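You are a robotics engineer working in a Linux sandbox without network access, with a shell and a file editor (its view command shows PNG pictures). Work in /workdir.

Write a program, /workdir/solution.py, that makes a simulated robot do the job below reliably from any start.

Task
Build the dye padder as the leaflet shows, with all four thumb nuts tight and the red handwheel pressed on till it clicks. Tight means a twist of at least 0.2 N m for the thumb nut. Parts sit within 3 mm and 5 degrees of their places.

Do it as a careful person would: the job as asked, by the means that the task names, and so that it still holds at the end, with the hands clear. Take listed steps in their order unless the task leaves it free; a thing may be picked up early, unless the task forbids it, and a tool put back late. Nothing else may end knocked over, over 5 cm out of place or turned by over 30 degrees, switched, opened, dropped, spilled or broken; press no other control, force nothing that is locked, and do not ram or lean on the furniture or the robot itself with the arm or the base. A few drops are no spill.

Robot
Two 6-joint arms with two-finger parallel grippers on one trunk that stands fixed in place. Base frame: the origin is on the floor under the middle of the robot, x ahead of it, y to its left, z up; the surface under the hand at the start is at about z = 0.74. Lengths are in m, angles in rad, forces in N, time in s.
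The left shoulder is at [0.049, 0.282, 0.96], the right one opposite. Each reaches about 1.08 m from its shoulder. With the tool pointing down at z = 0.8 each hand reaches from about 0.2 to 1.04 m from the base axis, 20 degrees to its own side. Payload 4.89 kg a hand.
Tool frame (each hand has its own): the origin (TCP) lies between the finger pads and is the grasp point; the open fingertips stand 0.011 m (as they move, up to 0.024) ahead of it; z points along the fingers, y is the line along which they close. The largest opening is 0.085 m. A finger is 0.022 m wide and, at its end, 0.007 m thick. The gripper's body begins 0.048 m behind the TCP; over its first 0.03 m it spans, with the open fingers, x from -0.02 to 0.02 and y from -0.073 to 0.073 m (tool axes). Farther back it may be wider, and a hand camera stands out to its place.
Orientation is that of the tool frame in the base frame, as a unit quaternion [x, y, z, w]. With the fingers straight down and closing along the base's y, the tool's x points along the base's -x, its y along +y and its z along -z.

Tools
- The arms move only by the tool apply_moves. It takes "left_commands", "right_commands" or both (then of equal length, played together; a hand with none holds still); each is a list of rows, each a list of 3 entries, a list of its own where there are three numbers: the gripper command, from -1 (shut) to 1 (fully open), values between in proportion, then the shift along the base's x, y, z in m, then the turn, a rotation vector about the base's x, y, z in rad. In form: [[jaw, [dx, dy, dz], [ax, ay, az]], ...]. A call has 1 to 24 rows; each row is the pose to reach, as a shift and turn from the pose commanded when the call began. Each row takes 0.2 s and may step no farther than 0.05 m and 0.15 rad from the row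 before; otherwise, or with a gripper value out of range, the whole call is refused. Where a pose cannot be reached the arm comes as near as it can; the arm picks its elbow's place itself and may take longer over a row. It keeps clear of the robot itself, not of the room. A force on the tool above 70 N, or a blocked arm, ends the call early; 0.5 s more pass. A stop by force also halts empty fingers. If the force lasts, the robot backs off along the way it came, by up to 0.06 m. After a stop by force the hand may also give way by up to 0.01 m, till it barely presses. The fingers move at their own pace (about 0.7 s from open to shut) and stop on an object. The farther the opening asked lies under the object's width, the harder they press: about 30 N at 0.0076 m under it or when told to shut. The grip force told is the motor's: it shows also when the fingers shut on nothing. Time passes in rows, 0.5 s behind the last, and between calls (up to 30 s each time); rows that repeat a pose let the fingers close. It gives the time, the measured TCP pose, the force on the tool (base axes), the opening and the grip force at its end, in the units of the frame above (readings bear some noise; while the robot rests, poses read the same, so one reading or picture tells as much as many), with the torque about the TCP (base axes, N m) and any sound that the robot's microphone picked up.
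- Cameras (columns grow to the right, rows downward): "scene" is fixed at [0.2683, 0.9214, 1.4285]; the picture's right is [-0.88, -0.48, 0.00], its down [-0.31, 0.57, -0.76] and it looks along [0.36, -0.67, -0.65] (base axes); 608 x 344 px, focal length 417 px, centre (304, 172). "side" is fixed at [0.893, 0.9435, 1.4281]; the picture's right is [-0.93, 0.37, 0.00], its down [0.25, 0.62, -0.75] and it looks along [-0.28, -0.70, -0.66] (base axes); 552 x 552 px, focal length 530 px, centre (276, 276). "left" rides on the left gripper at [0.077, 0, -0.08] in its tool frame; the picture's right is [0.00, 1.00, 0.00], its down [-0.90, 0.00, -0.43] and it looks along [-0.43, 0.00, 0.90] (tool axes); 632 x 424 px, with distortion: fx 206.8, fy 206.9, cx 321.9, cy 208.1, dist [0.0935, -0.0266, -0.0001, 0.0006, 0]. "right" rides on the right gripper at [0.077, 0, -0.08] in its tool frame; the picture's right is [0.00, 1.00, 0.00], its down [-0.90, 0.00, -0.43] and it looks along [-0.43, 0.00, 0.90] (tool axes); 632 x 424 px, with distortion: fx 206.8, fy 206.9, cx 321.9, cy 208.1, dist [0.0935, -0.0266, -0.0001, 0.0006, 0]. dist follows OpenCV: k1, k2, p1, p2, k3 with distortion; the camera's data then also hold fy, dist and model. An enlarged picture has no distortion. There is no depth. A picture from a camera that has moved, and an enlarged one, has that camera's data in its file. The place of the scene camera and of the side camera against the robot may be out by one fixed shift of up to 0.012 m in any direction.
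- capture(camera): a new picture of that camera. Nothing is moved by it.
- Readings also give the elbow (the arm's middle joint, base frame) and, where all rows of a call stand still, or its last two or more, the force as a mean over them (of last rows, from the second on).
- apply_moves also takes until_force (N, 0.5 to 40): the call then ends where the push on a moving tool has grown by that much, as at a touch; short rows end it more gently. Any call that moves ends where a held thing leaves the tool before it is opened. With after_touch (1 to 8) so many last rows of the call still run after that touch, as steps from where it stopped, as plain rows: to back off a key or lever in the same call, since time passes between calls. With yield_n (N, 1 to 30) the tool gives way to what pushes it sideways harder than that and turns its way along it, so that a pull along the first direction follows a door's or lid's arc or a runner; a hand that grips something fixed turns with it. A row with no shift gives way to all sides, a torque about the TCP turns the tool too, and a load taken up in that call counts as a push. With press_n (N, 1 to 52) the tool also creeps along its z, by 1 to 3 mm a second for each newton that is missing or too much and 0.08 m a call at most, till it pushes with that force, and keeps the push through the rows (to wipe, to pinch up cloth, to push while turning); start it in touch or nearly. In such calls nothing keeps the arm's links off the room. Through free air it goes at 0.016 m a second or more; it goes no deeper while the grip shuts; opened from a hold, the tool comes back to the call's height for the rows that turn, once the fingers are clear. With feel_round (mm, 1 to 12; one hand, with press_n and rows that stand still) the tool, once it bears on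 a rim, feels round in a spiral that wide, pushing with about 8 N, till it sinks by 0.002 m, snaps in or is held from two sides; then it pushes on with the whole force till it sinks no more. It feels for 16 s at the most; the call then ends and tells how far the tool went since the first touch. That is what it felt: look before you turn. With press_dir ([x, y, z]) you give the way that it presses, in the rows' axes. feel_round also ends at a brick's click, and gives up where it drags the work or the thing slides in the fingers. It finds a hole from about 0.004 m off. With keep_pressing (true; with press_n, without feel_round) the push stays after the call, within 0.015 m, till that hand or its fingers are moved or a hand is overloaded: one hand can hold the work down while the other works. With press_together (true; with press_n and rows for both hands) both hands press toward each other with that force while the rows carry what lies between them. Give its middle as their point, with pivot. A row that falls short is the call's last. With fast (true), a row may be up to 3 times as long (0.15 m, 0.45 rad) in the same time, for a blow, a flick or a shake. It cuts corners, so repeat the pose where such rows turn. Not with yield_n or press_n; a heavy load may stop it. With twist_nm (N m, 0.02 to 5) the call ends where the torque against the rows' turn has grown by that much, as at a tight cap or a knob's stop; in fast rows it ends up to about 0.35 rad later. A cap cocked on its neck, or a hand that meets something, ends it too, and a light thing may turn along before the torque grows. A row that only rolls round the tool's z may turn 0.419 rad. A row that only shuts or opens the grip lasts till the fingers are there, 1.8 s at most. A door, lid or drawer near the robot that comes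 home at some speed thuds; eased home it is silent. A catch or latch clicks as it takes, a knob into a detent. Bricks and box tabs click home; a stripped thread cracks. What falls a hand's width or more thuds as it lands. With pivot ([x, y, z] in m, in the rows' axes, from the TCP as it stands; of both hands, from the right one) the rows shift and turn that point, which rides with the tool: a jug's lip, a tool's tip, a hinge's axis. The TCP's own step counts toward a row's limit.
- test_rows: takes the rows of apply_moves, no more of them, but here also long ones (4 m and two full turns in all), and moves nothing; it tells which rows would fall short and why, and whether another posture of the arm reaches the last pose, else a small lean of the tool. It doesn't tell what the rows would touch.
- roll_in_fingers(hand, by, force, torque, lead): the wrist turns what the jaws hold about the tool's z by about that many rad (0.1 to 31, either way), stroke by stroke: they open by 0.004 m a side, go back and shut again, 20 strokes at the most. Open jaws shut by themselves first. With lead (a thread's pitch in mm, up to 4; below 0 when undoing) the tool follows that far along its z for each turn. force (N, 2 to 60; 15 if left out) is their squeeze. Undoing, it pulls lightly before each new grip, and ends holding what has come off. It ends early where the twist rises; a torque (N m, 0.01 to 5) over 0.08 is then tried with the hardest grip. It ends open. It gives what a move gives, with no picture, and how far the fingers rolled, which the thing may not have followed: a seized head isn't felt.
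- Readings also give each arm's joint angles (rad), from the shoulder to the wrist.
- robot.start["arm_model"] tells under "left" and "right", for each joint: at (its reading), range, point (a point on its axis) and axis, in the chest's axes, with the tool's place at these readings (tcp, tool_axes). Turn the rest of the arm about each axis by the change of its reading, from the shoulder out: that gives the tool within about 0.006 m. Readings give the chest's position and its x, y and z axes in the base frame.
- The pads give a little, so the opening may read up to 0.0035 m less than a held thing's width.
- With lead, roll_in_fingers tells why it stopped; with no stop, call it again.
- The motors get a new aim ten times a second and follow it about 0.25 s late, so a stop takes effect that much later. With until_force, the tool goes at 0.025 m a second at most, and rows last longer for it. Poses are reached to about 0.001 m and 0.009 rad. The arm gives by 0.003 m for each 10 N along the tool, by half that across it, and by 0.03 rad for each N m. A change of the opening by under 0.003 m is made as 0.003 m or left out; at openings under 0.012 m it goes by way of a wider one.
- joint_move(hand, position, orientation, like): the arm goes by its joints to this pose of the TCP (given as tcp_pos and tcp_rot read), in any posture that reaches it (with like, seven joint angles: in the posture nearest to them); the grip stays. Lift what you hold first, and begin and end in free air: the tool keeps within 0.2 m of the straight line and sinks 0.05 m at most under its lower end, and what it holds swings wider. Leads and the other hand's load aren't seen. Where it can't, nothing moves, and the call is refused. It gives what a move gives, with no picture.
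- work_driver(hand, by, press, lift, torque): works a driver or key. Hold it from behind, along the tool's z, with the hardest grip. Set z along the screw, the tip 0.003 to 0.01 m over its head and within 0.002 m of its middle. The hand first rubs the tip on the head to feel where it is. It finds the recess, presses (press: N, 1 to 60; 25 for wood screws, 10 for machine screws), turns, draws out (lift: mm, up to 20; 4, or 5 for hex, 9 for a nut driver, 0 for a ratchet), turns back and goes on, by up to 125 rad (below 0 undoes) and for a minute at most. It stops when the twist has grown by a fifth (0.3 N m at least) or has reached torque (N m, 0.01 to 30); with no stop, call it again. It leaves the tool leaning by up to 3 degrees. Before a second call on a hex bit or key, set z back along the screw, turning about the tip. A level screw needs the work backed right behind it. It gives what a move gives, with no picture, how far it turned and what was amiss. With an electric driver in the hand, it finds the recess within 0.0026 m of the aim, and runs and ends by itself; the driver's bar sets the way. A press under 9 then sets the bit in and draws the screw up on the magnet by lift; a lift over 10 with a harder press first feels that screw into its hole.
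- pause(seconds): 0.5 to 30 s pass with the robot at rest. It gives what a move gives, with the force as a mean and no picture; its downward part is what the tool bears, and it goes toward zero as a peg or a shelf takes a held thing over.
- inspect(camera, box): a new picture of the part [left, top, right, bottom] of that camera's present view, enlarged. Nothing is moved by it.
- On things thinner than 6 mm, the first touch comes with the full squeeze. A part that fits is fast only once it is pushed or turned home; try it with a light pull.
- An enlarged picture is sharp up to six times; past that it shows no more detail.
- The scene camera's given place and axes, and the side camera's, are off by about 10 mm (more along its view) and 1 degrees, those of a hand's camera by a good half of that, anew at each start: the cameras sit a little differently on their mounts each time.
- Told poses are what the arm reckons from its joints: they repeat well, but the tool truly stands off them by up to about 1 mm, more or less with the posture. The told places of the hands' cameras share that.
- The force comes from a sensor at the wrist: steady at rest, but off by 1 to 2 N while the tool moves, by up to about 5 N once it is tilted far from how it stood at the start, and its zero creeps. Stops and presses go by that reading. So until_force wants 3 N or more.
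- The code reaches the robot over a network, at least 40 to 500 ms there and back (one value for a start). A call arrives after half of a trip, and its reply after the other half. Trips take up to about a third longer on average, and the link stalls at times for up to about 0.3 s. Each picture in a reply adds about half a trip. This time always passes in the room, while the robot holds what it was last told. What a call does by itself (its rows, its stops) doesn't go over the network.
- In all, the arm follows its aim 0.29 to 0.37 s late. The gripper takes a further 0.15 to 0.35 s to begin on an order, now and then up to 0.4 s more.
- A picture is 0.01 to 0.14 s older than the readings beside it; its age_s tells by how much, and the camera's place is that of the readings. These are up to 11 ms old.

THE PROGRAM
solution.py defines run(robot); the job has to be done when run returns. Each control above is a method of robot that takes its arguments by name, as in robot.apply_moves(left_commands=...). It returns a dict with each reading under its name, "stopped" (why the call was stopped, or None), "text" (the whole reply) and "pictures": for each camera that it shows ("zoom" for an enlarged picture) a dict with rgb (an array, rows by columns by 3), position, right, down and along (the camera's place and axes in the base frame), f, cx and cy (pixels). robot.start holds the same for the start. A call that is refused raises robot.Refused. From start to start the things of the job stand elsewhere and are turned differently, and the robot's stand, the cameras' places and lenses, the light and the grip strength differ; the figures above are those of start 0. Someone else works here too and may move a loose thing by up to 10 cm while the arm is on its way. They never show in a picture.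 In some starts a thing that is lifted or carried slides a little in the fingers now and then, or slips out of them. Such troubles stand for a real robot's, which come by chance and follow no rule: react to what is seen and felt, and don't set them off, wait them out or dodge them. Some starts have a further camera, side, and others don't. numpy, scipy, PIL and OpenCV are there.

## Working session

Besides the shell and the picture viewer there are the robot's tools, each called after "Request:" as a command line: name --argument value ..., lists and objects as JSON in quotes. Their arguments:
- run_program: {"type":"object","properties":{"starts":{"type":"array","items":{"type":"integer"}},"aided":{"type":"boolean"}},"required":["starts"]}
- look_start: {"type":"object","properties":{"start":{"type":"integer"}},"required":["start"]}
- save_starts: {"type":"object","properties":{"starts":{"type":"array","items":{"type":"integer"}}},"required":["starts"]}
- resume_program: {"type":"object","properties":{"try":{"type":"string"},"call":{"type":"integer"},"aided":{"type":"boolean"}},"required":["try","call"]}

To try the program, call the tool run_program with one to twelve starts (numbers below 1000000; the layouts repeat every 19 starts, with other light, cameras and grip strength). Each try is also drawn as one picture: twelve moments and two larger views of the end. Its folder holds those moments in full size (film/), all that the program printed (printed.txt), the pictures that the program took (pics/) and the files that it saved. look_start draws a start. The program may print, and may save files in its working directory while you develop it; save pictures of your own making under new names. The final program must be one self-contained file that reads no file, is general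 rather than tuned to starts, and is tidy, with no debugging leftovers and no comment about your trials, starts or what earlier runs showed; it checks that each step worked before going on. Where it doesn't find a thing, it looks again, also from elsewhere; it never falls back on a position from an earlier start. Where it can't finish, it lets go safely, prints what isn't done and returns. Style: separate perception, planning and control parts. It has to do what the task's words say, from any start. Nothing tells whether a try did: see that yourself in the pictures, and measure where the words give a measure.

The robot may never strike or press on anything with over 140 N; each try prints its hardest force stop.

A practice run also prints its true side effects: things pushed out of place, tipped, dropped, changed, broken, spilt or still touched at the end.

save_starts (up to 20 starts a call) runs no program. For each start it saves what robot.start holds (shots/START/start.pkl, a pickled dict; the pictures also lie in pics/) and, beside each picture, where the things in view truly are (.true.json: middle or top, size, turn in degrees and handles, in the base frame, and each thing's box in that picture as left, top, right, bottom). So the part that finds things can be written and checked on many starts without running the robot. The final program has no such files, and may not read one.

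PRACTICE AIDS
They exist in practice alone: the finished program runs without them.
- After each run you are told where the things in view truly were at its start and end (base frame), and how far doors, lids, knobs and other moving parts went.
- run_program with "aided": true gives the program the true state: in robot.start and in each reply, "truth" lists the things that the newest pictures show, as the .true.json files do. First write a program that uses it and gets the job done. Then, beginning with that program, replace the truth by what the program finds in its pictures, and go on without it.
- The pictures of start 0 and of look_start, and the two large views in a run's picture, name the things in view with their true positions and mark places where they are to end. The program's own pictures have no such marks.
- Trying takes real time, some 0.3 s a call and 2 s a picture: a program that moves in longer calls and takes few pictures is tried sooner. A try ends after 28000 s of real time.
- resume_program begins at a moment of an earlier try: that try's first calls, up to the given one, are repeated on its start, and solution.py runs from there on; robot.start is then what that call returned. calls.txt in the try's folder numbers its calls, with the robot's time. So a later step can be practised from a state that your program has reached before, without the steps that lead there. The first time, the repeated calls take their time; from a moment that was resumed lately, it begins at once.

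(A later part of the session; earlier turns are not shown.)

```bash
cd /workdir; cat src/44_drag.py src/50_hand.py exp/devtail.py exp/m1.py build.py tr.sh
```

```text
# ---------------------------------------------------------------------------------------------
# Planning: drawing the base to where both hands reach it
# ---------------------------------------------------------------------------------------------

HITCH = 0.147
POST_SPOTS = np.array(POSTS) @ [MM, 1j * MM]
PLATE_RIM = BASE.shape.hull[BASE.shape.hull[:, 2] < MM][::3, :2] @ [1, 1j]


def cells_of(spots):
    return map_cells(np.stack([spots.real, spots.imag], axis=-1))


def trail(middle, turn, post, ends, steps):
    """How the base follows a post that is drawn straight to each of ends. Places and turns are complex numbers."""
    start = middle + turn * post
    ahead, path = np.full(ends.shape, turn * post / abs(post)), []
    for step in range(1, steps + 1):
        ahead = HITCH * ahead + (ends - start) / steps
        ahead /= np.abs(ahead)
        turns = ahead * abs(post) / post
        path.append((start + (ends - start) * step / steps - turns * post, turns))


def site_cost(room, middles, turns):
    """How badly the base stands for the work; zero where all is well."""
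    posts = middles[..., None] + turns[..., None] * POST_SPOTS
    reach = np.max([np.abs(posts - arm_root(side)[:2] @ [1, 1j]).max(-1) for side in (-1, 1)], axis=0)
    clear = room[cells_of(middles[..., None] + turns[..., None] * PLATE_RIM)].min(-1)
    return (10 * np.maximum(reach - 0.8, 0) + 10 * np.maximum(0.03 - clear, 0)
            + 10 * np.maximum(0.31 - posts.real.min(-1), 0))


def pulls(room, middle, turn):
    """The pulls that keep the base clear of all else, best first: cost, post, its end, the base's place and turn."""
    grid = np.arange(-0.4, 0.41, 0.02)
    shifts = (grid[:, None] + 1j * grid).ravel()
    margin = min(0.012, room[cells_of(middle + turn * PLATE_RIM)].min() - MM)
    options = []
    for post in POST_SPOTS:
        ends = middle + turn * post + shifts[(np.abs(np.angle(shifts / (turn * post))) < 1.9) & (np.abs(shifts) > 0.03)]
        middles, turns = trail(middle, turn, post, ends, 20).transpose(1, 0, 2)
        clear = room[cells_of(middles[..., None] + turns[..., None] * PLATE_RIM)].min((0, 2))
        costs = (site_cost(room, middles[-1], turns[-1]) + 0.2 * np.abs(ends - middle - turn * post)
                 + 3 * np.maximum(0.03 - clear, 0))
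        options += [(costs[n], post, ends[n], middles[-1, n], turns[-1, n]) for n in np.flatnonzero(clear >= margin)]
    return sorted(options, key=lambda option: option[0])


def plan_pull(scene):
    """A hand's side and its tool poses for drawing the base to a better place; None if it stands well enough."""
    room, base = scene.room(scene.things(scene.base)), scene.base.pose
    middle, turn = base[:2, 3] @ [1, 1j], base[:2, 0] @ [1, 1j]
    now = site_cost(room, np.array(middle), np.array(turn))
    if now < 0.25:
        return None
    for cost, post, end, *_ in pulls(room, middle, turn)[:200]:
        if cost > now - 0.05:
            break
        steps = int(abs(end - middle - turn * post) / 0.01) + 1
        path = [(middle, turn)] + list(trail(middle, turn, post, np.array([end]), steps)[..., 0])
        for side, yaw in itertools.product((1, -1), (0, np.pi)):
            grip = tool_pose((post.real, post.imag, (POST_TOP - 32) * MM), yaw)
            tools = [pose((m.real, m.imag, TABLE_Z), rot(np.angle(t) * EZ)) @ grip for m, t in path]
            if (all(scene.suits(Arm(side, tool)) for tool in tools + [drawn_back(tools[0], 0.08), drawn_back(tools[-1], 0.08)])
                    and all(min(scene.gaps(gripper(tool, 0.024), SLACK, scene.base)) >= SLACK for tool in tools[::3])):
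                return side, tools
    return None


# ---------------------------------------------------------------------------------------------
# Control: one hand
# ---------------------------------------------------------------------------------------------

ROWS_PER_CALL = 24
NUT_TORQUE = 0.3


class Hand:
    """An arm with its gripper and camera. tool is where it stands; held is a thing with its pose in the tool's frame."""

    def __init__(self, robot, name):
        self.robot, self.name, self.side = robot, name, SIDES[name]
        self.lens = robot.start["pictures"][name]
        self.mount, self.white = CAMERA_MOUNT, np.ones(3)
        self.jaw, self.held, self.bias, self.heard = 1.0, None, np.zeros(3), ""
        self.note(robot.start)
        self.tool = self.reading

    def note(self, reply):
        self.reading = pose(reply[self.name + "_tcp_pos"] + self.bias,
                            Rotation.from_quat(reply[self.name + "_tcp_rot"]).as_matrix())
        self.opening = float(np.clip(reply[self.name + "_gripper_width"], 0, FULL_OPENING))
        self.force = np.array(reply[self.name + "_ft_force"])
        self.heard += str(reply.get("heard") or "")
        return reply

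    def carried(self):
        return Thing(self.held.kind, self.tool @ self.held.pose)

    def play(self, tools, **options):
        """One call of the robot's moves. Returns why it was stopped, if it was."""
        rows = [[self.jaw, step[:3].tolist(), step[3:].tolist()] for step in (difference(self.tool, T) for T in tools)]
        stopped = self.note(self.robot.apply_moves(**{self.name + "_commands": rows}, **options))["stopped"] or ""
        start, self.tool = self.tool, self.reading
        if "as was asked" in stopped:
            way = unit((tools[-1] - start)[:3, 3])
            self.tool = shifted(start, way * ((self.reading - start)[:3, 3] @ way))
        if self.held and (self.opening < 1.5 * MM or "left the tool" in stopped):
            name, self.held = self.held.kind.name, None
            raise Trouble(f"the {name} slipped out of the fingers")
        return stopped

    def follow(self, tools, **options):
        """Moves through tool poses. Tells whether a touch stopped the tool on the way."""
        for first in range(0, len(tools), ROWS_PER_CALL):
            part = tools[first:first + ROWS_PER_CALL]
            stopped = self.play(part, **options)
            off = difference(self.reading, part[-1])
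            if stopped and options:
                return True
            if stopped:
                raise Trouble(f"the {self.name} arm was held up: {stopped}")
            if np.linalg.norm(off[:3]) > 0.012 or np.linalg.norm(off[3:]) > 0.1:
                raise OutOfReach(f"the {self.name} arm fell short")
            self.tool = part[-1]
        return False

    def feel_round(self, way, radius):
        """Bears lightly along way and feels round till what is held sinks in."""
        self.play([self.tool] * 2, press_n=8, feel_round=radius / MM, press_dir=way.tolist())

    def move(self, *corners, step=0.045):
        tools = [self.tool]
        for corner in corners:
            tools += between(self.side, tools[-1], corner, step) + [corner]
        self.follow(tools[1:])

    def feel(self, goal, step, force=5.0):
        """Moves straight towards the goal in steps of that length. Tells whether it touched something."""
        return self.follow(between(self.side, self.tool, goal, step), until_force=force)

    def set_jaws(self, opening):
        jaw = float(np.clip(2 * opening / FULL_OPENING - 1, -1, 1))
        if jaw != self.jaw:
            self.jaw = jaw
            self.follow([self.tool])

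    def release(self, opening):
        self.held = None
        self.set_jaws(opening)

    def screw(self, turn):
        """Turns the nut between the jaws by up to that much. Tells whether it is tight; the jaws end open."""
        reply = self.note(self.robot.roll_in_fingers(hand=self.name, by=turn, torque=NUT_TORQUE, lead=PITCH / MM))
        self.tool, self.jaw = self.reading, 2 * self.opening / FULL_OPENING - 1
        return "torque asked" in (reply["stopped"] or "")

    def inspect(self, box):
        data = self.robot.inspect(camera=self.name, box=[int(edge) for edge in box])["pictures"]["zoom"]
        picture = Picture(data, self.mount, self.white, self.opening)
        self.bias += 0.3 * (picture.tool[:3, 3] - self.reading[:3, 3])
        self.tool = self.reading = picture.tool
        return picture

    def look(self, points, margin):
        """A picture that is enlarged to just show the points and that much around them."""
        seen = apply(inverse(self.tool @ self.mount), points)
        depth = np.maximum(seen[:, 2:], 0.03)
        flat = np.concatenate([(seen[:, :2] + way * margin) / depth for way in (-1, 1)])
        square, (first, second, *_) = np.minimum(dot(flat, flat), 2.5)[:, None], self.lens["dist"]
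        pixels = flat * (1 + first * square + second * square ** 2) * self.lens["f"] + [self.lens["cx"], self.lens["cy"]]
        size = np.array(self.lens["rgb"].shape[1::-1])
        low, high = np.clip([pixels.min(0), pixels.max(0)], 0, size)
        half = size / 2 * max(((high - low) / size).max(), 1 / 6)
        middle = np.clip((low + high) / 2, half, size - half)
        return self.inspect(np.r_[middle - half, middle + half])


# ---- development hooks ----
import pickle, time, traceback, os, sys
np.set_printoptions(precision=1, suppress=True, linewidth=200)
KINDS = {k.name: k for k in PARTS + [BASE, TRAY, PEG_TRAY, SADDLE_TRAY]}
enc = lambda t: t and (t.kind.name, t.pose.copy(), t.score)
def dec(e):
    if not e: return None
    t = Thing(KINDS[e[0]], e[1]); t.score = e[2]; return t
class Counted:
    def __init__(s, robot): s.r, s.n, s.start, s.Refused, s.last, s.t = robot, 0, robot.start, robot.Refused, robot.start, 0
    def __getattr__(s, name):
        f = getattr(s.r, name)
        def g(**k):
            s.n += 1; t0 = time.time(); s.last = r = f(**k); h = k.get('hand') or k.get('camera') or ('left' if 'left_commands' in k else 'right'); s.t = r.get('t') or s.t
            TRACE.write(f"{s.n} {name} {h} {len(k.get(h + '_commands', []))} {[x for x in k if 'commands' not in x and x not in ('box', 'camera')]} t={r.get('t')} real {time.time() - t0:.1f} F{r.get(h + '_ft_force')} M{r.get(h + '_moment')} w{r.get(h + '_gripper_width')} g{r.get(h + '_grasp_force')} p{r.get(h + '_tcp_pos')} { {k: v for k, v in r.items() if not k.startswith(('left_', 'right_', 'chest', 'left joints', 'right joints')) and k not in ('t', 'text', 'pictures', 'truth') and v and 'as was asked' not in str(v)} or ''} {'TOUCH' * ('as was asked' in (r.get('stopped') or ''))}\n"); return r
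        return g
TRACE = open('trace.txt', 'w', buffering=1); B = R = None
def state(b):
    sc = b.scene
    return dict(base=enc(sc.base), trays=[enc(t) for t in sc.trays], loose=[enc(t) for t in sc.loose], n=len(sc.filled))
def checkpoint(b, name=''):
    d = state(b); sc = b.scene
    d.update(table=sc.table, ground=sc.ground.astype(np.float32), calls=R.n, side=b.side, hands={s: dict({k: v for k, v in vars(h).items() if k not in ('robot', 'held', 'heard', 'lens')}, held=enc(h.held)) for s, h in b.hands.items()})
    pickle.dump(d, open(f'ck{R.n}.pkl', 'wb')); TRACE.write(f'CHECKPOINT {R.n} {name} filled {len(sc.filled)}\n')
def restore(robot, f):
    d = pickle.load(open(f, 'rb')); b = Builder.__new__(Builder); robot.n = d['calls']; sc = b.scene = Scene(); b.mishaps = (Trouble, robot.Refused, ValueError)
    sc.table = d['table']; sc.ground = d['ground']; sc.high_ground = highest_around(sc.ground, .05); sc.base = dec(d['base']); sc.trays = [dec(e) for e in d['trays']]; sc.loose = [dec(e) for e in d['loose']]; sc.filled = LEAFLET[:d['n']]
    b.hands = {}; b.side = d.get('side', -1); lenses = None
    for s, v in d['hands'].items():
        h = b.hands[s] = Hand.__new__(Hand); vars(h).update(v); h.robot = robot; h.heard = ''; h.held = dec(v['held'])
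        if 'lens' not in v: h.lens = pickle.load(open(os.path.dirname(f) + '/lens.pkl', 'rb'))[s]
    return b
_inspect = Hand.inspect
def inspect(self, box):
    p = _inspect(self, box); fr = sys._getframe(1); tags = []
    while fr: tags.append(fr.f_code.co_name); fr = fr.f_back
    d = dict(R.last['pictures']['zoom']); d['rgb'] = cv2.imencode('.png', d['rgb'])[1]
    pickle.dump(dict(d, hand=self.name, width=self.opening, tags=tags, call=R.n, mount=self.mount, white=self.white, held=enc(self.held), scene=state(B)), PICS); PICS.flush()
    return p
Hand.inspect = inspect; PICS = open('pics.pkl', 'wb')
_fit = fit
def fit(thing, pictures, *a, **k):
    r = _fit(thing, pictures, *a, **k); who = sys._getframe(1).f_code.co_name
    if who.startswith(('refit', 'refind')) or who == '<genexpr>' and sys._getframe(2).f_code.co_name == 'refit_held': TRACE.write(f'  {who} {r.kind.name} {r.score:.2f} seen {r.seen:.2f} moved {difference(thing.pose, r.pose) * 1000}\n')
    return r
_find_seated = find_seated
def find_seated(scene, seat, pictures):
    part, place = _find_seated(scene, seat, pictures); d, a = part.misfit(place)
    TRACE.write(f'SEATED {len(scene.filled)} {seat.kind.name} {part.score:.2f} {(inverse(scene.base.pose)[:3, :3] @ (part.position - place[:3, 3])) * 1000} {d * 1000:.1f} mm {np.degrees(a):.1f} deg\n')
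    return part, place
def wrap_method(name, after):
    f = getattr(Builder, name)
    def g(self, *a, **k):
        r = f(self, *a, **k); after(self, r); return r
    setattr(Builder, name, g)
def surveyed(b, r):
    TRACE.write('FOUND ' + '; '.join(f'{t.kind.name} {t.score:.2f} ({t.position[0] * 1000:.0f} {t.position[1] * 1000:.0f} {t.position[2] * 1000:.0f})' for t in [b.scene.base] + b.scene.loose) + '\n'); checkpoint(b, 'surveyed')
wrap_method('survey', surveyed); wrap_method('mount', lambda b, r: checkpoint(b)); wrap_method('draw_base', lambda b, r: checkpoint(b, 'drawn'))
wrap_method('slide', lambda b, r: TRACE.write(f'SLIDE {r}\n'))
_print = print
def print(*a):
    TRACE.write(' '.join(map(str, a)) + '\n')
    if str(a[0]).startswith('Setback'): TRACE.write(traceback.format_exc()); checkpoint(B, 'trouble'); a = (R.n, len(B.scene.filled)) + a
    _print(*a)
def run(robot):
    global B, R
    R = Counted(robot); t0 = time.time()
    B = restore(R, RESUME) if RESUME else Builder(R)
    pickle.dump({s: dict(h.lens, rgb=np.zeros(h.lens['rgb'].shape[:2] + (0,))) for s, h in B.hands.items()}, open('lens.pkl', 'wb'))
    try: main(B)
    except Exception as e: print('FAILED at call', R.n, repr(e)); TRACE.write(traceback.format_exc()); checkpoint(B, 'failed')
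    print('filled', len(B.scene.filled), 'calls', R.n, 'robot %.0f real %.0f' % (R.t, time.time() - t0))
def main(b):
    b.build()
import glob, sys
s=''.join(open(f).read() for f in sorted(glob.glob('/workdir/src/[0-9]*.py')))
if len(sys.argv)>1:
    s+=open('/workdir/exp/devtail.py').read()+'RESUME = %r\n'%(('/workdir/runs/%s/ck%s.pkl'%(sys.argv[2],sys.argv[3])) if len(sys.argv)>2 else None)+open('/workdir/exp/%s.py'%sys.argv[1]).read()
open('/workdir/solution.py','w').write(s); compile(s,'solution.py','exec')
#!/bin/bash
# tr.sh RUN FROM TO : compact trace
awk -v a=$2 -v b=$3 '/^[0-9]+ /{n=$1} n>=a && n<=b' runs/$1/trace.txt | grep -v " inspect " | sed -e 's/apply_moves //; s/real [0-9.]* //; s/\[\] //; s/'"\['until_force'\]"'/uf/; s/, /,/g' | cut -c1-${4:-170}
```

```bash
cd /workdir; cat src/30_pictures.py src/35_fit.py src/38_find.py
```

```text
# ---------------------------------------------------------------------------------------------
# Perception: pictures and the hand cameras' true mounts
# ---------------------------------------------------------------------------------------------

class Picture:
    """An enlarged, undistorted picture of a hand camera."""

    def __init__(self, data, mount, white, opening):
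        self.rgb, self.white = data["rgb"], white
        self.f = data["f"]
        self.lens = np.array([[self.f, 0, data["cx"] - 0.5], [0, self.f, data["cy"] - 0.5], [0, 0, 1]])
        axes = Rotation.from_matrix(np.c_[data["right"], data["down"], data["along"]]).as_matrix()
        self.tool = pose(data["position"], axes) @ inverse(CAMERA_MOUNT)
        self.opening = opening
        self.camera = self.tool @ mount
        self.eye = self.camera[:3, 3]
        self.matrix = self.lens @ inverse(self.camera)[:3]
        self.size = self.rgb.shape[1::-1]

    def project(self, points):
        q = points @ self.matrix[:, :3].T + self.matrix[:, 3]
        return q[..., :2] / np.maximum(q[..., 2:], 1e-3)

    def covers(self, pixels, margin=0):
        return np.all((pixels >= margin) & (pixels <= np.subtract(self.size, 1 + margin)), axis=-1)

    def rays(self, pixels):
        return unit(np.c_[pixels, np.ones(len(pixels))] @ np.linalg.inv(self.matrix[:, :3]).T)

    def colour_share(self, colour):
        tones = cv2.resize(self.rgb, None, fx=0.5, fy=0.5, interpolation=cv2.INTER_AREA) / self.white.astype(np.float32)
        return cv2.resize(colour_share(tones, colour).astype(np.float32), self.size)

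    def plan_view(self, image, corner, cell, shape):
        """An image of this picture, laid on the level plane through corner: rows go along x, columns along y."""
        to_pixels = self.matrix @ np.array([[0, cell, corner[0]], [cell, 0, corner[1]], [0, 0, corner[2]], [0, 0, 1]])
        return cv2.warpPerspective(image, to_pixels, shape[::-1], flags=cv2.INTER_LINEAR | cv2.WARP_INVERSE_MAP,
                                   borderMode=cv2.BORDER_REPLICATE), \
            cv2.warpPerspective(np.ones(image.shape[:2], np.uint8), to_pixels, shape[::-1],
                                flags=cv2.INTER_NEAREST | cv2.WARP_INVERSE_MAP) > 0


def grain(image, fine, coarse):
    """The fine pattern of an image, without its shading."""
    grey = np.log(cv2.cvtColor(image, cv2.COLOR_RGB2GRAY).astype(np.float32) + 20)
    return cv2.GaussianBlur(grey, (0, 0), fine) - cv2.GaussianBlur(grey, (0, 0), coarse)


def match_patches(first, second, half=20, reach=26):
    """Places in one plan view and the places where they are found again in another."""
    (a, a_seen), (b, b_seen) = first, second
    a_seen = ndimage.minimum_filter(a_seen, 2 * half + 9, mode="constant")
    b_seen = ndimage.minimum_filter(b_seen, 2 * half + 29, mode="constant")
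    wide, pairs = half + reach, []
    for i, j in itertools.product(range(wide, len(a) - wide, 24), repeat=2):
        if not (a_seen[i, j] and b_seen[i, j]):
            continue
        likeness = cv2.matchTemplate(b[i - wide:i + wide + 1, j - wide:j + wide + 1],
                                     a[i - half:i + half + 1, j - half:j + half + 1], cv2.TM_CCOEFF_NORMED)
        _, best, _, (col, row) = cv2.minMaxLoc(likeness)
        if best < 0.45 or min(row, col) < 3 or max(row, col) > 2 * reach - 3:
            continue
        q = likeness[row - 1:row + 2, col - 1:col + 2]
        mixed = (q[2, 2] + q[0, 0] - q[0, 2] - q[2, 0]) / 4
        bend = -np.array([[q[2, 1] + q[0, 1] - 2 * best, mixed], [mixed, q[1, 2] + q[1, 0] - 2 * best]])
        weak, strong = np.linalg.eigvalsh(bend)
        if weak > 0.25 * strong:
            rest = np.linalg.solve(bend, [(q[2, 1] - q[0, 1]) / 2, (q[1, 2] - q[1, 0]) / 2])
            pairs.append([[i, j], [i + row - reach + rest[0], j + col - reach + rest[1]]])
    return np.array(pairs, float).reshape(-1, 2, 2)


def find_mount(pictures, middle):
    """The camera's place on the tool at which the table's grain falls alike in all pictures."""
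    cell, count = 0.7 * MM, 760
    corner = np.r_[middle[:2] - cell * count / 2, TABLE_Z]
    views = [p.plan_view(p.rgb, corner, cell, (count, count)) for p in pictures]
    views = [(grain(image, 1, 8), seen) for image, seen in views]
    owners, rays = [], []
    for pair in itertools.combinations(range(len(pictures)), 2):
        spots = corner + np.insert(match_patches(views[pair[0]], views[pair[1]]) * cell, 2, 0, axis=2)
        rays.append(np.stack([(spots[:, k] - pictures[n].eye) @ pictures[n].camera[:3, :3]
                              for k, n in enumerate(pair)], axis=1))
        owners += [pair] * len(spots)
    if len(owners) < 300:
        raise Trouble("a hand's camera sees too little of the table's grain")
    rays, owners = np.concatenate(rays), np.array(owners)
    told = np.array([p.camera for p in pictures])

    def gaps(x):
        cameras = (told @ pose(x[:3], rot(x[3:6])))[owners]
        ways, eyes = np.einsum("nkij,nkj->nki", cameras[..., :3, :3], rays), cameras[..., :3, 3]
        spots = eyes + ways * (TABLE_Z + x[6] - eyes[..., 2:]) / ways[..., 2:]
        return (spots[:, 0] - spots[:, 1])[:, :2]

    x, leeway = np.zeros(7), np.r_[[0.01] * 3, [0.02] * 3, 0.001]
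    for scale in np.array([8, 4, 2, 1, 0.6, 0.4, 0.4]) * MM:
        weight = 1 / (1 + (gaps(x) ** 2).sum(1, keepdims=True) / scale ** 2) / (0.004)
        x = least_squares(lambda x: np.r_[(gaps(x) * weight).ravel(), x / leeway], x, x_scale=MM, max_nfev=4).x
    if np.sum(np.linalg.norm(gaps(x), axis=1) < 0.6 * MM) < 250:
        raise Trouble("the pictures of a hand's camera do not agree")
    return inverse(pictures[0].tool) @ told[0] @ pose(x[:3], rot(x[3:6]))


# ---------------------------------------------------------------------------------------------
# Perception: fitting a shape to the edges in pictures
# ---------------------------------------------------------------------------------------------

HUES = {"yellow": (-105, -63), "orange": (-85, -25), "red": (-25, 25), "blue": (100, 160), "green": (-178, -125)}


def ramp(value, zero, one):
    return np.clip((value - zero) / (one - zero), 0, 1)


def colour_share(tones, colour):
    """How surely each tone (the table's being white) is of that colour, from 0 to 1."""
    red, green, blue = np.moveaxis(np.log(tones + 0.02), -1, 0)
    a, b = red - green, blue - green
    if colour == "black":
        return ramp(np.maximum(green, red), np.log(0.8), np.log(0.63)) * ramp(np.hypot(a, b), 0.3, 0.2)
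    hue, (low, high) = np.degrees(np.arctan2(b, a)), HUES[colour]
    return ramp(np.hypot(a, b), 0.2, 0.35) * ramp(np.minimum(hue - low, high - hue), -3, 3)


def visible_outline(picture, thing, screens):
    """The thing's outline in the base frame, without what the fingers and the screening things hide."""
    points, across, border = thing.kind.shape.outline(apply(inverse(thing.pose), picture.eye))
    points, across = apply(thing.pose, points), across @ thing.pose[:3, :3].T
    seen = np.flatnonzero(picture.covers(picture.project(points), 4))
    in_picture, starts = len(seen), points + 3 * MM * unit(picture.eye - points)
    sight = thing.position - picture.eye
    hiders = [gripper(picture.tool, picture.opening, whole=False)]
    for other in screens:
        offset = other.position - picture.eye
        if other is not thing and np.linalg.norm(offset - np.clip(offset @ sight / (sight @ sight), 0, 1) * sight) \
                < other.kind.shape.radius + thing.kind.shape.radius:
            hiders.append(other)
    for other in hiders:
        back = inverse(other.pose)
        seen = seen[~other.kind.shape.hides(apply(back, starts[seen]), apply(back, picture.eye), 0.8 * MM)]
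    return points[seen], across[seen], border[seen], in_picture


def trace_edges(picture, thing, reach, screens):
    """For each outline point: the picture's edges on a short line across it, by offset and strength."""
    points, across, border, in_picture = visible_outline(picture, thing, screens)
    if len(points) < 3:
        return None
    pixel = np.linalg.norm(points - picture.eye, axis=1).mean() / picture.f
    step = max(0.8 * pixel, reach / 7)
    along = np.cross(across, unit(points - picture.eye))
    spots = (points[:, None, None] + np.arange(-9, 10)[:, None, None] * step * across[:, None, None]
             + np.array([-1.5, 0, 1.5])[:, None] * step * along[:, None, None])
    pixels = picture.project(spots).astype(np.float32).reshape(len(points), -1, 2)
    tones = cv2.remap(picture.rgb, pixels, None, cv2.INTER_LINEAR, borderMode=cv2.BORDER_REPLICATE)
    tones = tones.reshape(len(points), -1, 3, 3).mean(2) / picture.white
    slope = np.linalg.norm(tones[:, 2:] - tones[:, :-2], axis=2) / (tones.mean((1, 2))[:, None] + 0.25)
    before, peak, after = slope[:, :-2], slope[:, 1:-1], slope[:, 2:]
    offsets = step * (np.arange(-7, 8) + np.clip((after - before) / (4 * peak - 2 * (before + after) + 1e-9), -1, 1))
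    strength = (peak >= before) * (peak > after) * np.maximum(peak - 0.02, 0) / (peak + 0.08)
    if thing.kind.colour:
        share = colour_share(tones, thing.kind.colour)
        inner, outer = share[:, :-4], share[:, 4:]
        agrees = np.where(border[:, None], inner * (1 - 0.4 * outer), 0.6 * np.maximum(inner, outer))
        coloured = thing.kind.shape.is_coloured(apply(inverse(thing.pose), points))
        strength *= 0.25 + 0.75 * np.where(coloured[:, None], agrees, 0.6)
    return points, across, offsets, strength, np.full(len(points), np.hypot(0.5 * pixel, 0.25 * MM)), [in_picture]


def fit(thing, pictures, screens=(), reaches=(6, 3, 1.5), leeway=FREE, axes=np.eye(3)):
    """The thing moved to where its outline lies on the pictures' edges, with a score from 0 to 1 for the match.

    leeway tells how far it may shift along and turn about the given axes; reaches are in mm.
    """
    found = Thing(thing.kind, thing.pose)
    prior = np.kron(np.eye(2), axes.T) / leeway[:, None]
    for reach in np.multiply(reaches, MM):
        traces = [t for t in (trace_edges(p, found, reach, screens) for p in pictures) if t]
        if not traces:
            return Thing(thing.kind, thing.pose)
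        points, across, offsets, strength, blur, in_picture = (np.concatenate(column) for column in zip(*traces))
        levers = np.c_[across, np.cross(points - found.position, across)]
        drift, step, rows = difference(thing.pose, found.pose), np.zeros(6), np.arange(len(points))
        for window in np.array([0.7, 0.5, 0.35, 0.25, 0.2]) * reach:
            width = np.maximum(window, 1.2 * blur)
            match = strength * np.exp(-0.5 * ((offsets - (levers @ step)[:, None]) / width[:, None]) ** 2)
            best = match.argmax(1)
            weight = match[rows, best] / (4 * np.hypot(blur, window / 2) ** 2)
            step = np.linalg.solve(levers.T @ (levers * weight[:, None]) + prior.T @ prior,
                                   levers.T @ (weight * offsets[rows, best]) - prior.T @ prior @ drift)
        found.pose = nudged(found.pose, step)
    miss = (offsets - (levers @ step)[:, None]) / (1.5 * blur[:, None])
    matched = (ramp(strength, 0, 0.45) * np.exp(-0.5 * miss ** 2)).max(1)
    bearings = (across @ np.transpose([level(n * np.pi / 8) for n in range(8)])) ** 2
    found.score = matched.sum() / (len(points) + 5)
    found.weakest = (matched @ bearings / (bearings.sum(0) + 1e-3)).min()
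    found.seen = len(points) / in_picture.sum()
    return found


# ---------------------------------------------------------------------------------------------
# Perception: finding things on the table
# ---------------------------------------------------------------------------------------------

MAP_CORNER, MAP_CELL, MAP_SHAPE = np.array([0.15, -0.6, TABLE_Z]), 2.5 * MM, (400, 620)
MAP_POINTS = MAP_CORNER + MAP_CELL * np.moveaxis(np.indices(MAP_SHAPE + (1,))[..., 0], 0, -1)
GOOD_SCORE = 0.5
LEAFLET_HEIGHT = 0.275
SEARCH_ORDER = [[TROUGH], [ORANGE_ROLLER], [BLACK_ROLLER], [DOUBLE_BLOCK], [CAP_BLOCK], [WHEEL], [BOTTOM_BLOCK],
                [BUFFER, NUT]]
LOOKALIKES = {"black": BASE, "orange": TROUGH, "yellow": ORANGE_ROLLER}


def map_cells(points):
    cells = np.rint((points[..., :2] - MAP_CORNER[:2]) / MAP_CELL).astype(int)
    return np.clip(cells[..., 0], 0, MAP_SHAPE[0] - 1), np.clip(cells[..., 1], 0, MAP_SHAPE[1] - 1)


def stereo_points(first, second):
    """Points on what two pictures show whose cameras stood side by side along y."""
    first, second = sorted((first, second), key=lambda p: p.eye[1])
    cell, shape = 1.25 * MM, (480, 760)
    corner = np.r_[first.eye[:2] - [0.15, 0.45], TABLE_Z]
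    (a, a_seen), (b, b_seen) = (p.plan_view(p.rgb, corner, cell, shape) for p in (first, second))
    a, b = (np.clip(128 + 900 * grain(image, 0.7, 6), 0, 255).astype(np.uint8) for image in (a, b))
    matcher = cv2.StereoSGBM_create(-64, 240, 7, P1=400, P2=3200, disp12MaxDiff=1, preFilterCap=31, uniquenessRatio=12,
                                    speckleWindowSize=60, speckleRange=1, mode=cv2.STEREO_SGBM_MODE_SGBM_3WAY)
    slip = matcher.compute(a, b) / 16
    i, j = np.nonzero((slip > -50) & a_seen)
    shared = b_seen[i, np.clip(np.rint(j - slip[i, j]).astype(int), 0, shape[1] - 1)]
    i, j = i[shared], j[shared]
    ground = corner + cell * np.c_[i, j, 0 * i]
    rise = slip[i, j] * cell / (second.eye[1] - first.eye[1] + slip[i, j] * cell)
    return ground + (first.eye - ground) * rise[:, None]


def height_map(pairs):
    """The height of each map cell that at least two pairs of pictures agree on; zero where they do not."""
    layers = np.zeros((len(pairs),) + MAP_SHAPE, np.float32)
    for layer, pair in zip(layers, pairs):
        points = stereo_points(*pair)
        np.maximum.at(layer, map_cells(points), points[:, 2])
    layers = -np.sort(-layers, axis=0)
    return np.take_along_axis(layers, np.maximum((layers > 0).sum(0) // 2, 1)[None], axis=0)[0]


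def best_views(pictures, point, count=6):
    """A few of the pictures that show the point, from ways as different as can be."""
    pictures = [p for p in pictures if p.covers(p.project(point), 10)]
    sights = np.reshape([unit(p.eye - point) for p in pictures], (-1, 3))
    chosen = list(np.argsort(-sights[:, 2])[:1])
    while len(chosen) < min(count, len(pictures)):
        chosen.append(np.argmin((sights @ sights[chosen].T).max(1) - 0.1 * sights[:, 2]))
    return [pictures[n] for n in dict.fromkeys(chosen)]


def colour_votes(pictures, shares, height):
    """For each map cell at that height: the part of the pictures showing it that have the colour there."""
    total, count = np.zeros(MAP_SHAPE, np.float32), np.zeros(MAP_SHAPE, np.float32)
    for picture, share in zip(pictures, shares):
        values, seen = picture.plan_view(share, MAP_CORNER + height * EZ, MAP_CELL, MAP_SHAPE)
        total += values * seen
        count += seen
    return total / np.maximum(count, 2)


class EdgeView:
    """The edges of one colour that a picture shows round a point, laid on the level plane through that point."""

    def __init__(self, picture, colour, middle, radius):
        self.eye, self.corner, size = picture.eye, middle - [radius, radius, 0], int(2 * radius / MM)
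        blur = 0.4 * MM * picture.f / np.linalg.norm(picture.eye - middle)
        view, seen = picture.plan_view(cv2.GaussianBlur(picture.rgb, (0, 0), blur), self.corner, MM, (size, size))
        tones = (view / picture.white).astype(np.float32)
        x, y = (cv2.Sobel(np.log(tones + 0.15), -1, *order, scale=0.25) for order in ((0, 1), (1, 0)))
        field = np.dstack([dot(x, x) - dot(y, y), 2 * dot(x, y)]) / (dot(x, x) + dot(y, y) + 0.15 ** 2)[..., None]
        near = cv2.dilate(colour_share(tones, colour).astype(np.float32), np.ones((5, 5))) if colour else 1
        field *= (seen * (0.3 + 0.7 * near))[..., None]
        self.field = cv2.GaussianBlur(field, (0, 0), 1.1).view(np.complex64)[..., 0]

    def likeness(self, thing, shifts):
        """How well the thing's outline lies on the edges after each of the level shifts."""
        points, across, _ = thing.kind.shape.outline(apply(inverse(thing.pose), self.eye))
        few = slice(None, None, len(points) // 70 + 1)
        sights = apply(thing.pose, points[few]) - self.eye
        along = np.cross(across[few] @ thing.pose[:3, :3].T, sights)
        along -= sights * along[:, 2:] / sights[:, 2:]
        scale = (self.corner[2] - self.eye[2]) / sights[:, 2:]
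        cells = np.rint(((self.eye - self.corner)[:2] + scale * (sights[:, :2] + shifts[:, None])) / MM).astype(int)
        cells = np.clip(cells, 0, len(self.field) - 1)
        return -(self.field[cells[..., 0], cells[..., 1]] @ np.exp(-2j * heading(along.T))).real / len(sights)


def hunt(kind, spots, pictures, screens):
    """Things of a kind that may lie with their middle over one of the spots, in any of the ways that they can."""
    middle = np.r_[spots.mean(0), TABLE_Z + 0.02]
    pictures, shifts = best_views(pictures, middle), spots - middle[:2]
    views = [EdgeView(p, kind.colour, middle, np.abs(shifts).max() + kind.shape.radius + 0.05) for p in pictures[:4]]
    floors = {round(floor_at(spot, screens)[2], 3) for spot in spots[::len(spots) // 12 + 1]}
    options = []
    for rest in kind.rests:
        turns = 1 if kind.is_round and abs(rest[2, 2]) > 0.99 else max(24, 2 * int(kind.shape.radius / MM))
        ways = []
        for floor, yaw in itertools.product(floors, np.arange(turns) * 2 * np.pi / turns):
            axes = rot(yaw * EZ) @ rest
            place = np.r_[middle[:2] - (axes @ kind.shape.middle)[:2], floor - (kind.shape.hull @ rest[2]).min()]
            thing = Thing(kind, pose(place, axes))
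            if yaw < 3.14 or len(both_ways(thing)) > 1:
                likeness = sum(view.likeness(thing, shifts) for view in views) + 0 * shifts[:, 0]
                ways.append((likeness.max(), Thing(kind, shifted(thing.pose, np.r_[shifts[likeness.argmax()], 0]))))
        options += sorted(ways, key=lambda way: -way[0])[:2]
    enough = 0.6 * max(likeness for likeness, _ in options)
    fits = [fit(thing, pictures, screens, leeway=kind.leeway) for likeness, thing in options if likeness > enough]
    return [thing for thing in fits if thing.score > GOOD_SCORE and is_possible(thing, screens)]


def both_ways(thing):
    """The thing as it is and, unless that looks the same, turned half round the vertical."""
    turned = Thing(thing.kind, nudged(thing.pose, np.r_[0, 0, 0, np.pi * EZ]))
    return [thing] if turned.misfit(thing.pose)[1] < 0.3 else [thing, turned]


def is_possible(thing, others):
    """Whether the thing rests near the table, in full view, without reaching into it or into another thing."""
    shape = thing.kind.shape
    if not -4 * MM < thing.hull()[:, 2].min() - TABLE_Z < 30 * MM or thing.seen < 0.35 or thing.weakest < 0.3:
        return False
    return all(min(thing.gap(other, 0), other.distance(thing.middle()) - shape.half.min()) > -3.5 * MM for other in others)


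def spots_round(thing, radius):
    """A grid of places on the table round the thing's middle."""
    return thing.middle()[:2] + list(itertools.product(np.arange(-radius, radius + MM, 2 * MM), repeat=2))


def explain_blob(kinds, blob, pictures, screens):
    """The things that make up one patch of colour on the map, taken out of it one after the other."""
    found = []
    for _ in range(6):
        depth, fits = cv2.distanceTransform(blob.astype(np.uint8), cv2.DIST_L2, 5) * MAP_CELL, []
        for kind in kinds:
            narrow, middling, wide = np.sort(kind.shape.half)
            spots = MAP_POINTS[depth > 0.5 * (middling if len(kind.rests) == 1 else narrow)][:, :2]
            if len(spots) and blob.sum() * MAP_CELL ** 2 > 1.2 * narrow * wide:
                fits += hunt(kind, spots[::len(spots) // 900 + 1], pictures, screens + found)
        if not fits:
            break
        found.append(max(fits, key=lambda thing: thing.score))
        blob = ndimage.binary_opening(blob & ~footprint(found[-1:], 4 * MM))
    return found


def find_coloured(kinds, pictures, region, screens):
    """Things of the given kinds, all of one colour, within a region of the map."""
    colour = kinds[0].colour
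    shares = [p.colour_share(colour) for p in pictures]
    votes = np.max([colour_votes(pictures, shares, height * MM) for height in (12, 30)], axis=0)
    patches = ndimage.binary_fill_holes(ndimage.binary_closing((votes > 0.5) & region, iterations=2))
    taken = footprint([t for t in screens if t.kind.colour == colour or t.kind is LOOKALIKES.get(colour)], 8 * MM)
    labels, count = ndimage.label(ndimage.binary_opening(patches & ~taken))
    found = []
    for number in range(1, count + 1):
        found += explain_blob(kinds, labels == number, pictures, screens + found)
    return found


def edge_field(pictures, height):
    """For each map cell at that height: the strength of its edge, with twice the edge's angle as its phase."""
    total, count = np.zeros(MAP_SHAPE + (2,), np.float32), np.zeros(MAP_SHAPE, np.float32)
    for picture in pictures:
        covered = np.argwhere(picture.covers(picture.project(MAP_POINTS[::8, ::8] + height * EZ))) * 8
        if len(covered) < 50:
            continue
        window = tuple(slice(low, high) for low, high in zip(covered.min(0), covered.max(0)))
        rows, columns = count[window].shape
        grey = np.log(cv2.cvtColor(picture.rgb, cv2.COLOR_RGB2GRAY).astype(np.float32) + 20)
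        view, seen = picture.plan_view(grey, MAP_POINTS[window][0, 0] + [-MAP_CELL / 4, -MAP_CELL / 4, height],
                                       MAP_CELL / 2, (2 * rows, 2 * columns))
        x, y = cv2.Sobel(view, -1, 0, 1, scale=0.25), cv2.Sobel(view, -1, 1, 0, scale=0.25)
        field = np.dstack([x * x - y * y, 2 * x * y]) / (x * x + y * y + 0.06 ** 2)[..., None]
        total[window] += cv2.resize(field, (columns, rows), interpolation=cv2.INTER_AREA) * seen[::2, ::2, None]
        count[window] += seen[::2, ::2]
    return cv2.GaussianBlur(total / np.maximum(count, 2)[..., None], (0, 0), 0.7).view(np.complex64)[..., 0]


def floor_at(spot, things):
    """The point over a spot of the table on which something would lie there."""
    column = np.r_[spot[:2], TABLE_Z] + np.arange(0, 0.02, 0.5 * MM)[:, None] * EZ
    solid = [n for thing in things for n in np.flatnonzero(thing.distance(column) < 0.1 * MM)]
    return column[max(solid, default=0)]


def edge_pattern(kind):
    """Where a level thing has edges, seen from above: places, the ways across them, and their weights."""
    if kind.is_round:
        radius, _, half = kind.shape.half
        along, aside = np.meshgrid(np.arange(-half - 0.02, half + 0.02, MAP_CELL), np.arange(-5, 6) * radius / 2)
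        weights = np.where((np.abs(along) < half) & (np.abs(aside) < 1.6 * radius), 1.0, -0.7)
        return np.c_[along.ravel(), aside.ravel(), 0 * along.ravel()], np.full(along.size, np.pi / 2), weights.ravel()
    points, across, _ = kind.shape.outline(10 * EZ)
    low = np.abs(points[:, 2] - np.median(points[:, 2])) < 7 * MM
    return points[low], heading(across[low].T), np.ones(low.sum())


def edge_guesses(kind, height, pictures, region, screens, count):
    """The likeliest poses, each with its weight, of a level thing whose outline is that high over the table."""
    points, angles, weights = edge_pattern(kind)
    spectrum = fft.fft2(edge_field(pictures, height) * (region & ~known_edges(screens)))
    best, best_yaw = np.zeros(MAP_SHAPE, np.float32), np.zeros(MAP_SHAPE)
    for yaw in np.arange(0, np.pi if len(kind.alike) > 1 else 2 * np.pi, 3 * MM / kind.shape.radius):
        cells = np.rint(points @ rot(yaw * EZ).T / MAP_CELL).astype(int)
        template = np.zeros(MAP_SHAPE, np.complex64)
        np.add.at(template, (cells[:, 0], cells[:, 1]), weights * np.exp(2j * (angles + yaw)))
        likeness = fft.ifft2(spectrum * fft.fft2(template).conj()).real
        best_yaw[likeness > best] = yaw
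        best = np.maximum(best, likeness)
    best *= region
    peaks = np.argwhere((best == ndimage.maximum_filter(best, 7)) & (best > 0.3 * best.max()))
    for i, j in sorted(peaks.tolist(), key=lambda cell: -best[tuple(cell)])[:count]:
        place = floor_at(MAP_POINTS[i, j], screens) - (kind.shape.hull @ kind.rests[0][2]).min() * EZ
        yield best[i, j], Thing(kind, pose(place, rot(best_yaw[i, j] * EZ) @ kind.rests[0]))


def find_plates(kind, height, pictures, region, screens):
    """Things of a flat kind that stand on the table, best first."""
    fits = [(weight, fit(way, best_views(pictures, way.position, 8), screens, (5, 3, 2), FLAT))
            for weight, guess in edge_guesses(kind, height, pictures, region, screens, 5) for way in both_ways(guess)]
    found = []
    for _, thing in sorted(fits, key=lambda pair: -pair[0] * pair[1].score):
        if thing.score > 0.8 * GOOD_SCORE and is_possible(thing, screens + found):
            found.append(thing)
    return found


def find_bar(pictures, region, screens):
    """The dip bar, which has no colour of its own, as a list of one or none."""
    bars = [bar for _, guess in edge_guesses(BAR, 0.012, pictures, region, screens, 6)
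            for bar in hunt(BAR, spots_round(guess, 0.01), pictures, screens)]
    return sorted(bars, key=lambda bar: bar.score + bar.weakest)[-1:]


def find_leaflet(heights):
    """The heights of the leaflet's board and of the room behind it; zero elsewhere."""
    tall = heights > TABLE_Z + 0.055
    labels, count = ndimage.label(ndimage.binary_closing(tall, iterations=2))
    widths = [window[1].stop - window[1].start for window in ndimage.find_objects(labels)]
    if not count or max(widths) * MAP_CELL < 0.25:
        return np.zeros(MAP_SHAPE)
    board = tall & (labels == 1 + np.argmax(widths))
    x, y, z = *MAP_POINTS[board][:, :2].T, heights[board] - TABLE_Z
    plane = least_squares(lambda c: c[0] + c[1] * y + c[2] * z - x, [x.min(), 0, 0.5], loss="cauchy", f_scale=2 * MM)
    left, right = np.percentile(y[np.abs(plane.fun) < 3 * MM], [99.5, 0.5])
    rise = (MAP_POINTS[..., 0] - plane.x[0] - plane.x[1] * MAP_POINTS[..., 1]) / plane.x[2]
    behind = (rise > 0) & (np.abs(MAP_POINTS[..., 1] - (left + right) / 2) < (left - right) / 2 + 5 * MM)
    return behind * (TABLE_Z + np.minimum(rise, LEAFLET_HEIGHT))


def table_top(heights):
    """The map cells that the table covers."""
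    low = (heights > TABLE_Z - 4 * MM) & (heights < TABLE_Z + 0.04)
    labels, _ = ndimage.label(ndimage.binary_opening(low, iterations=2))
    sizes = np.bincount(labels.ravel())
    bare = (labels > 0) & (sizes[labels] * MAP_CELL ** 2 > 0.02)
    if not bare.any():
        raise Trouble("the table is not to be seen")
    outline = cv2.convexHull(cv2.findNonZero(bare.astype(np.uint8)))
    return ~within(cv2.fillConvexPoly(np.zeros(MAP_SHAPE, np.uint8), outline, 1) == 0, 12 * MM)


def find_parts(kinds, pictures, region, known):
    """The parts of those kinds that lie in the region, beside the known things."""
    found = []
    for group in SEARCH_ORDER:
        if kinds.intersection(group):
            found += find_coloured(group, pictures, region, known + found)
    if BAR in kinds:
        found += find_bar(pictures, region, known + found)
    return sorted(found, key=lambda thing: -thing.score)


def within(cells, margin):
    return cv2.distanceTransform((cells == 0).astype(np.uint8), cv2.DIST_L2, 5) * MAP_CELL <= margin


def footprint(things, margin=0.0):
    """The map cells under the things."""
    covered = np.zeros(MAP_SHAPE, np.uint8)
    for thing in things:
        cells = np.column_stack(map_cells(thing.hull())[::-1]).astype(np.int32)
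        cv2.fillConvexPoly(covered, cv2.convexHull(cells), 1)
    return within(covered, margin)


def known_edges(things):
    """The map cells whose edges the things account for."""
    covered = footprint([thing for thing in things if thing.kind.colour and thing.kind is not TROUGH])
    for thing in things:
        covered[map_cells(thing.hull())] = True
    return within(covered, 7 * MM)
```

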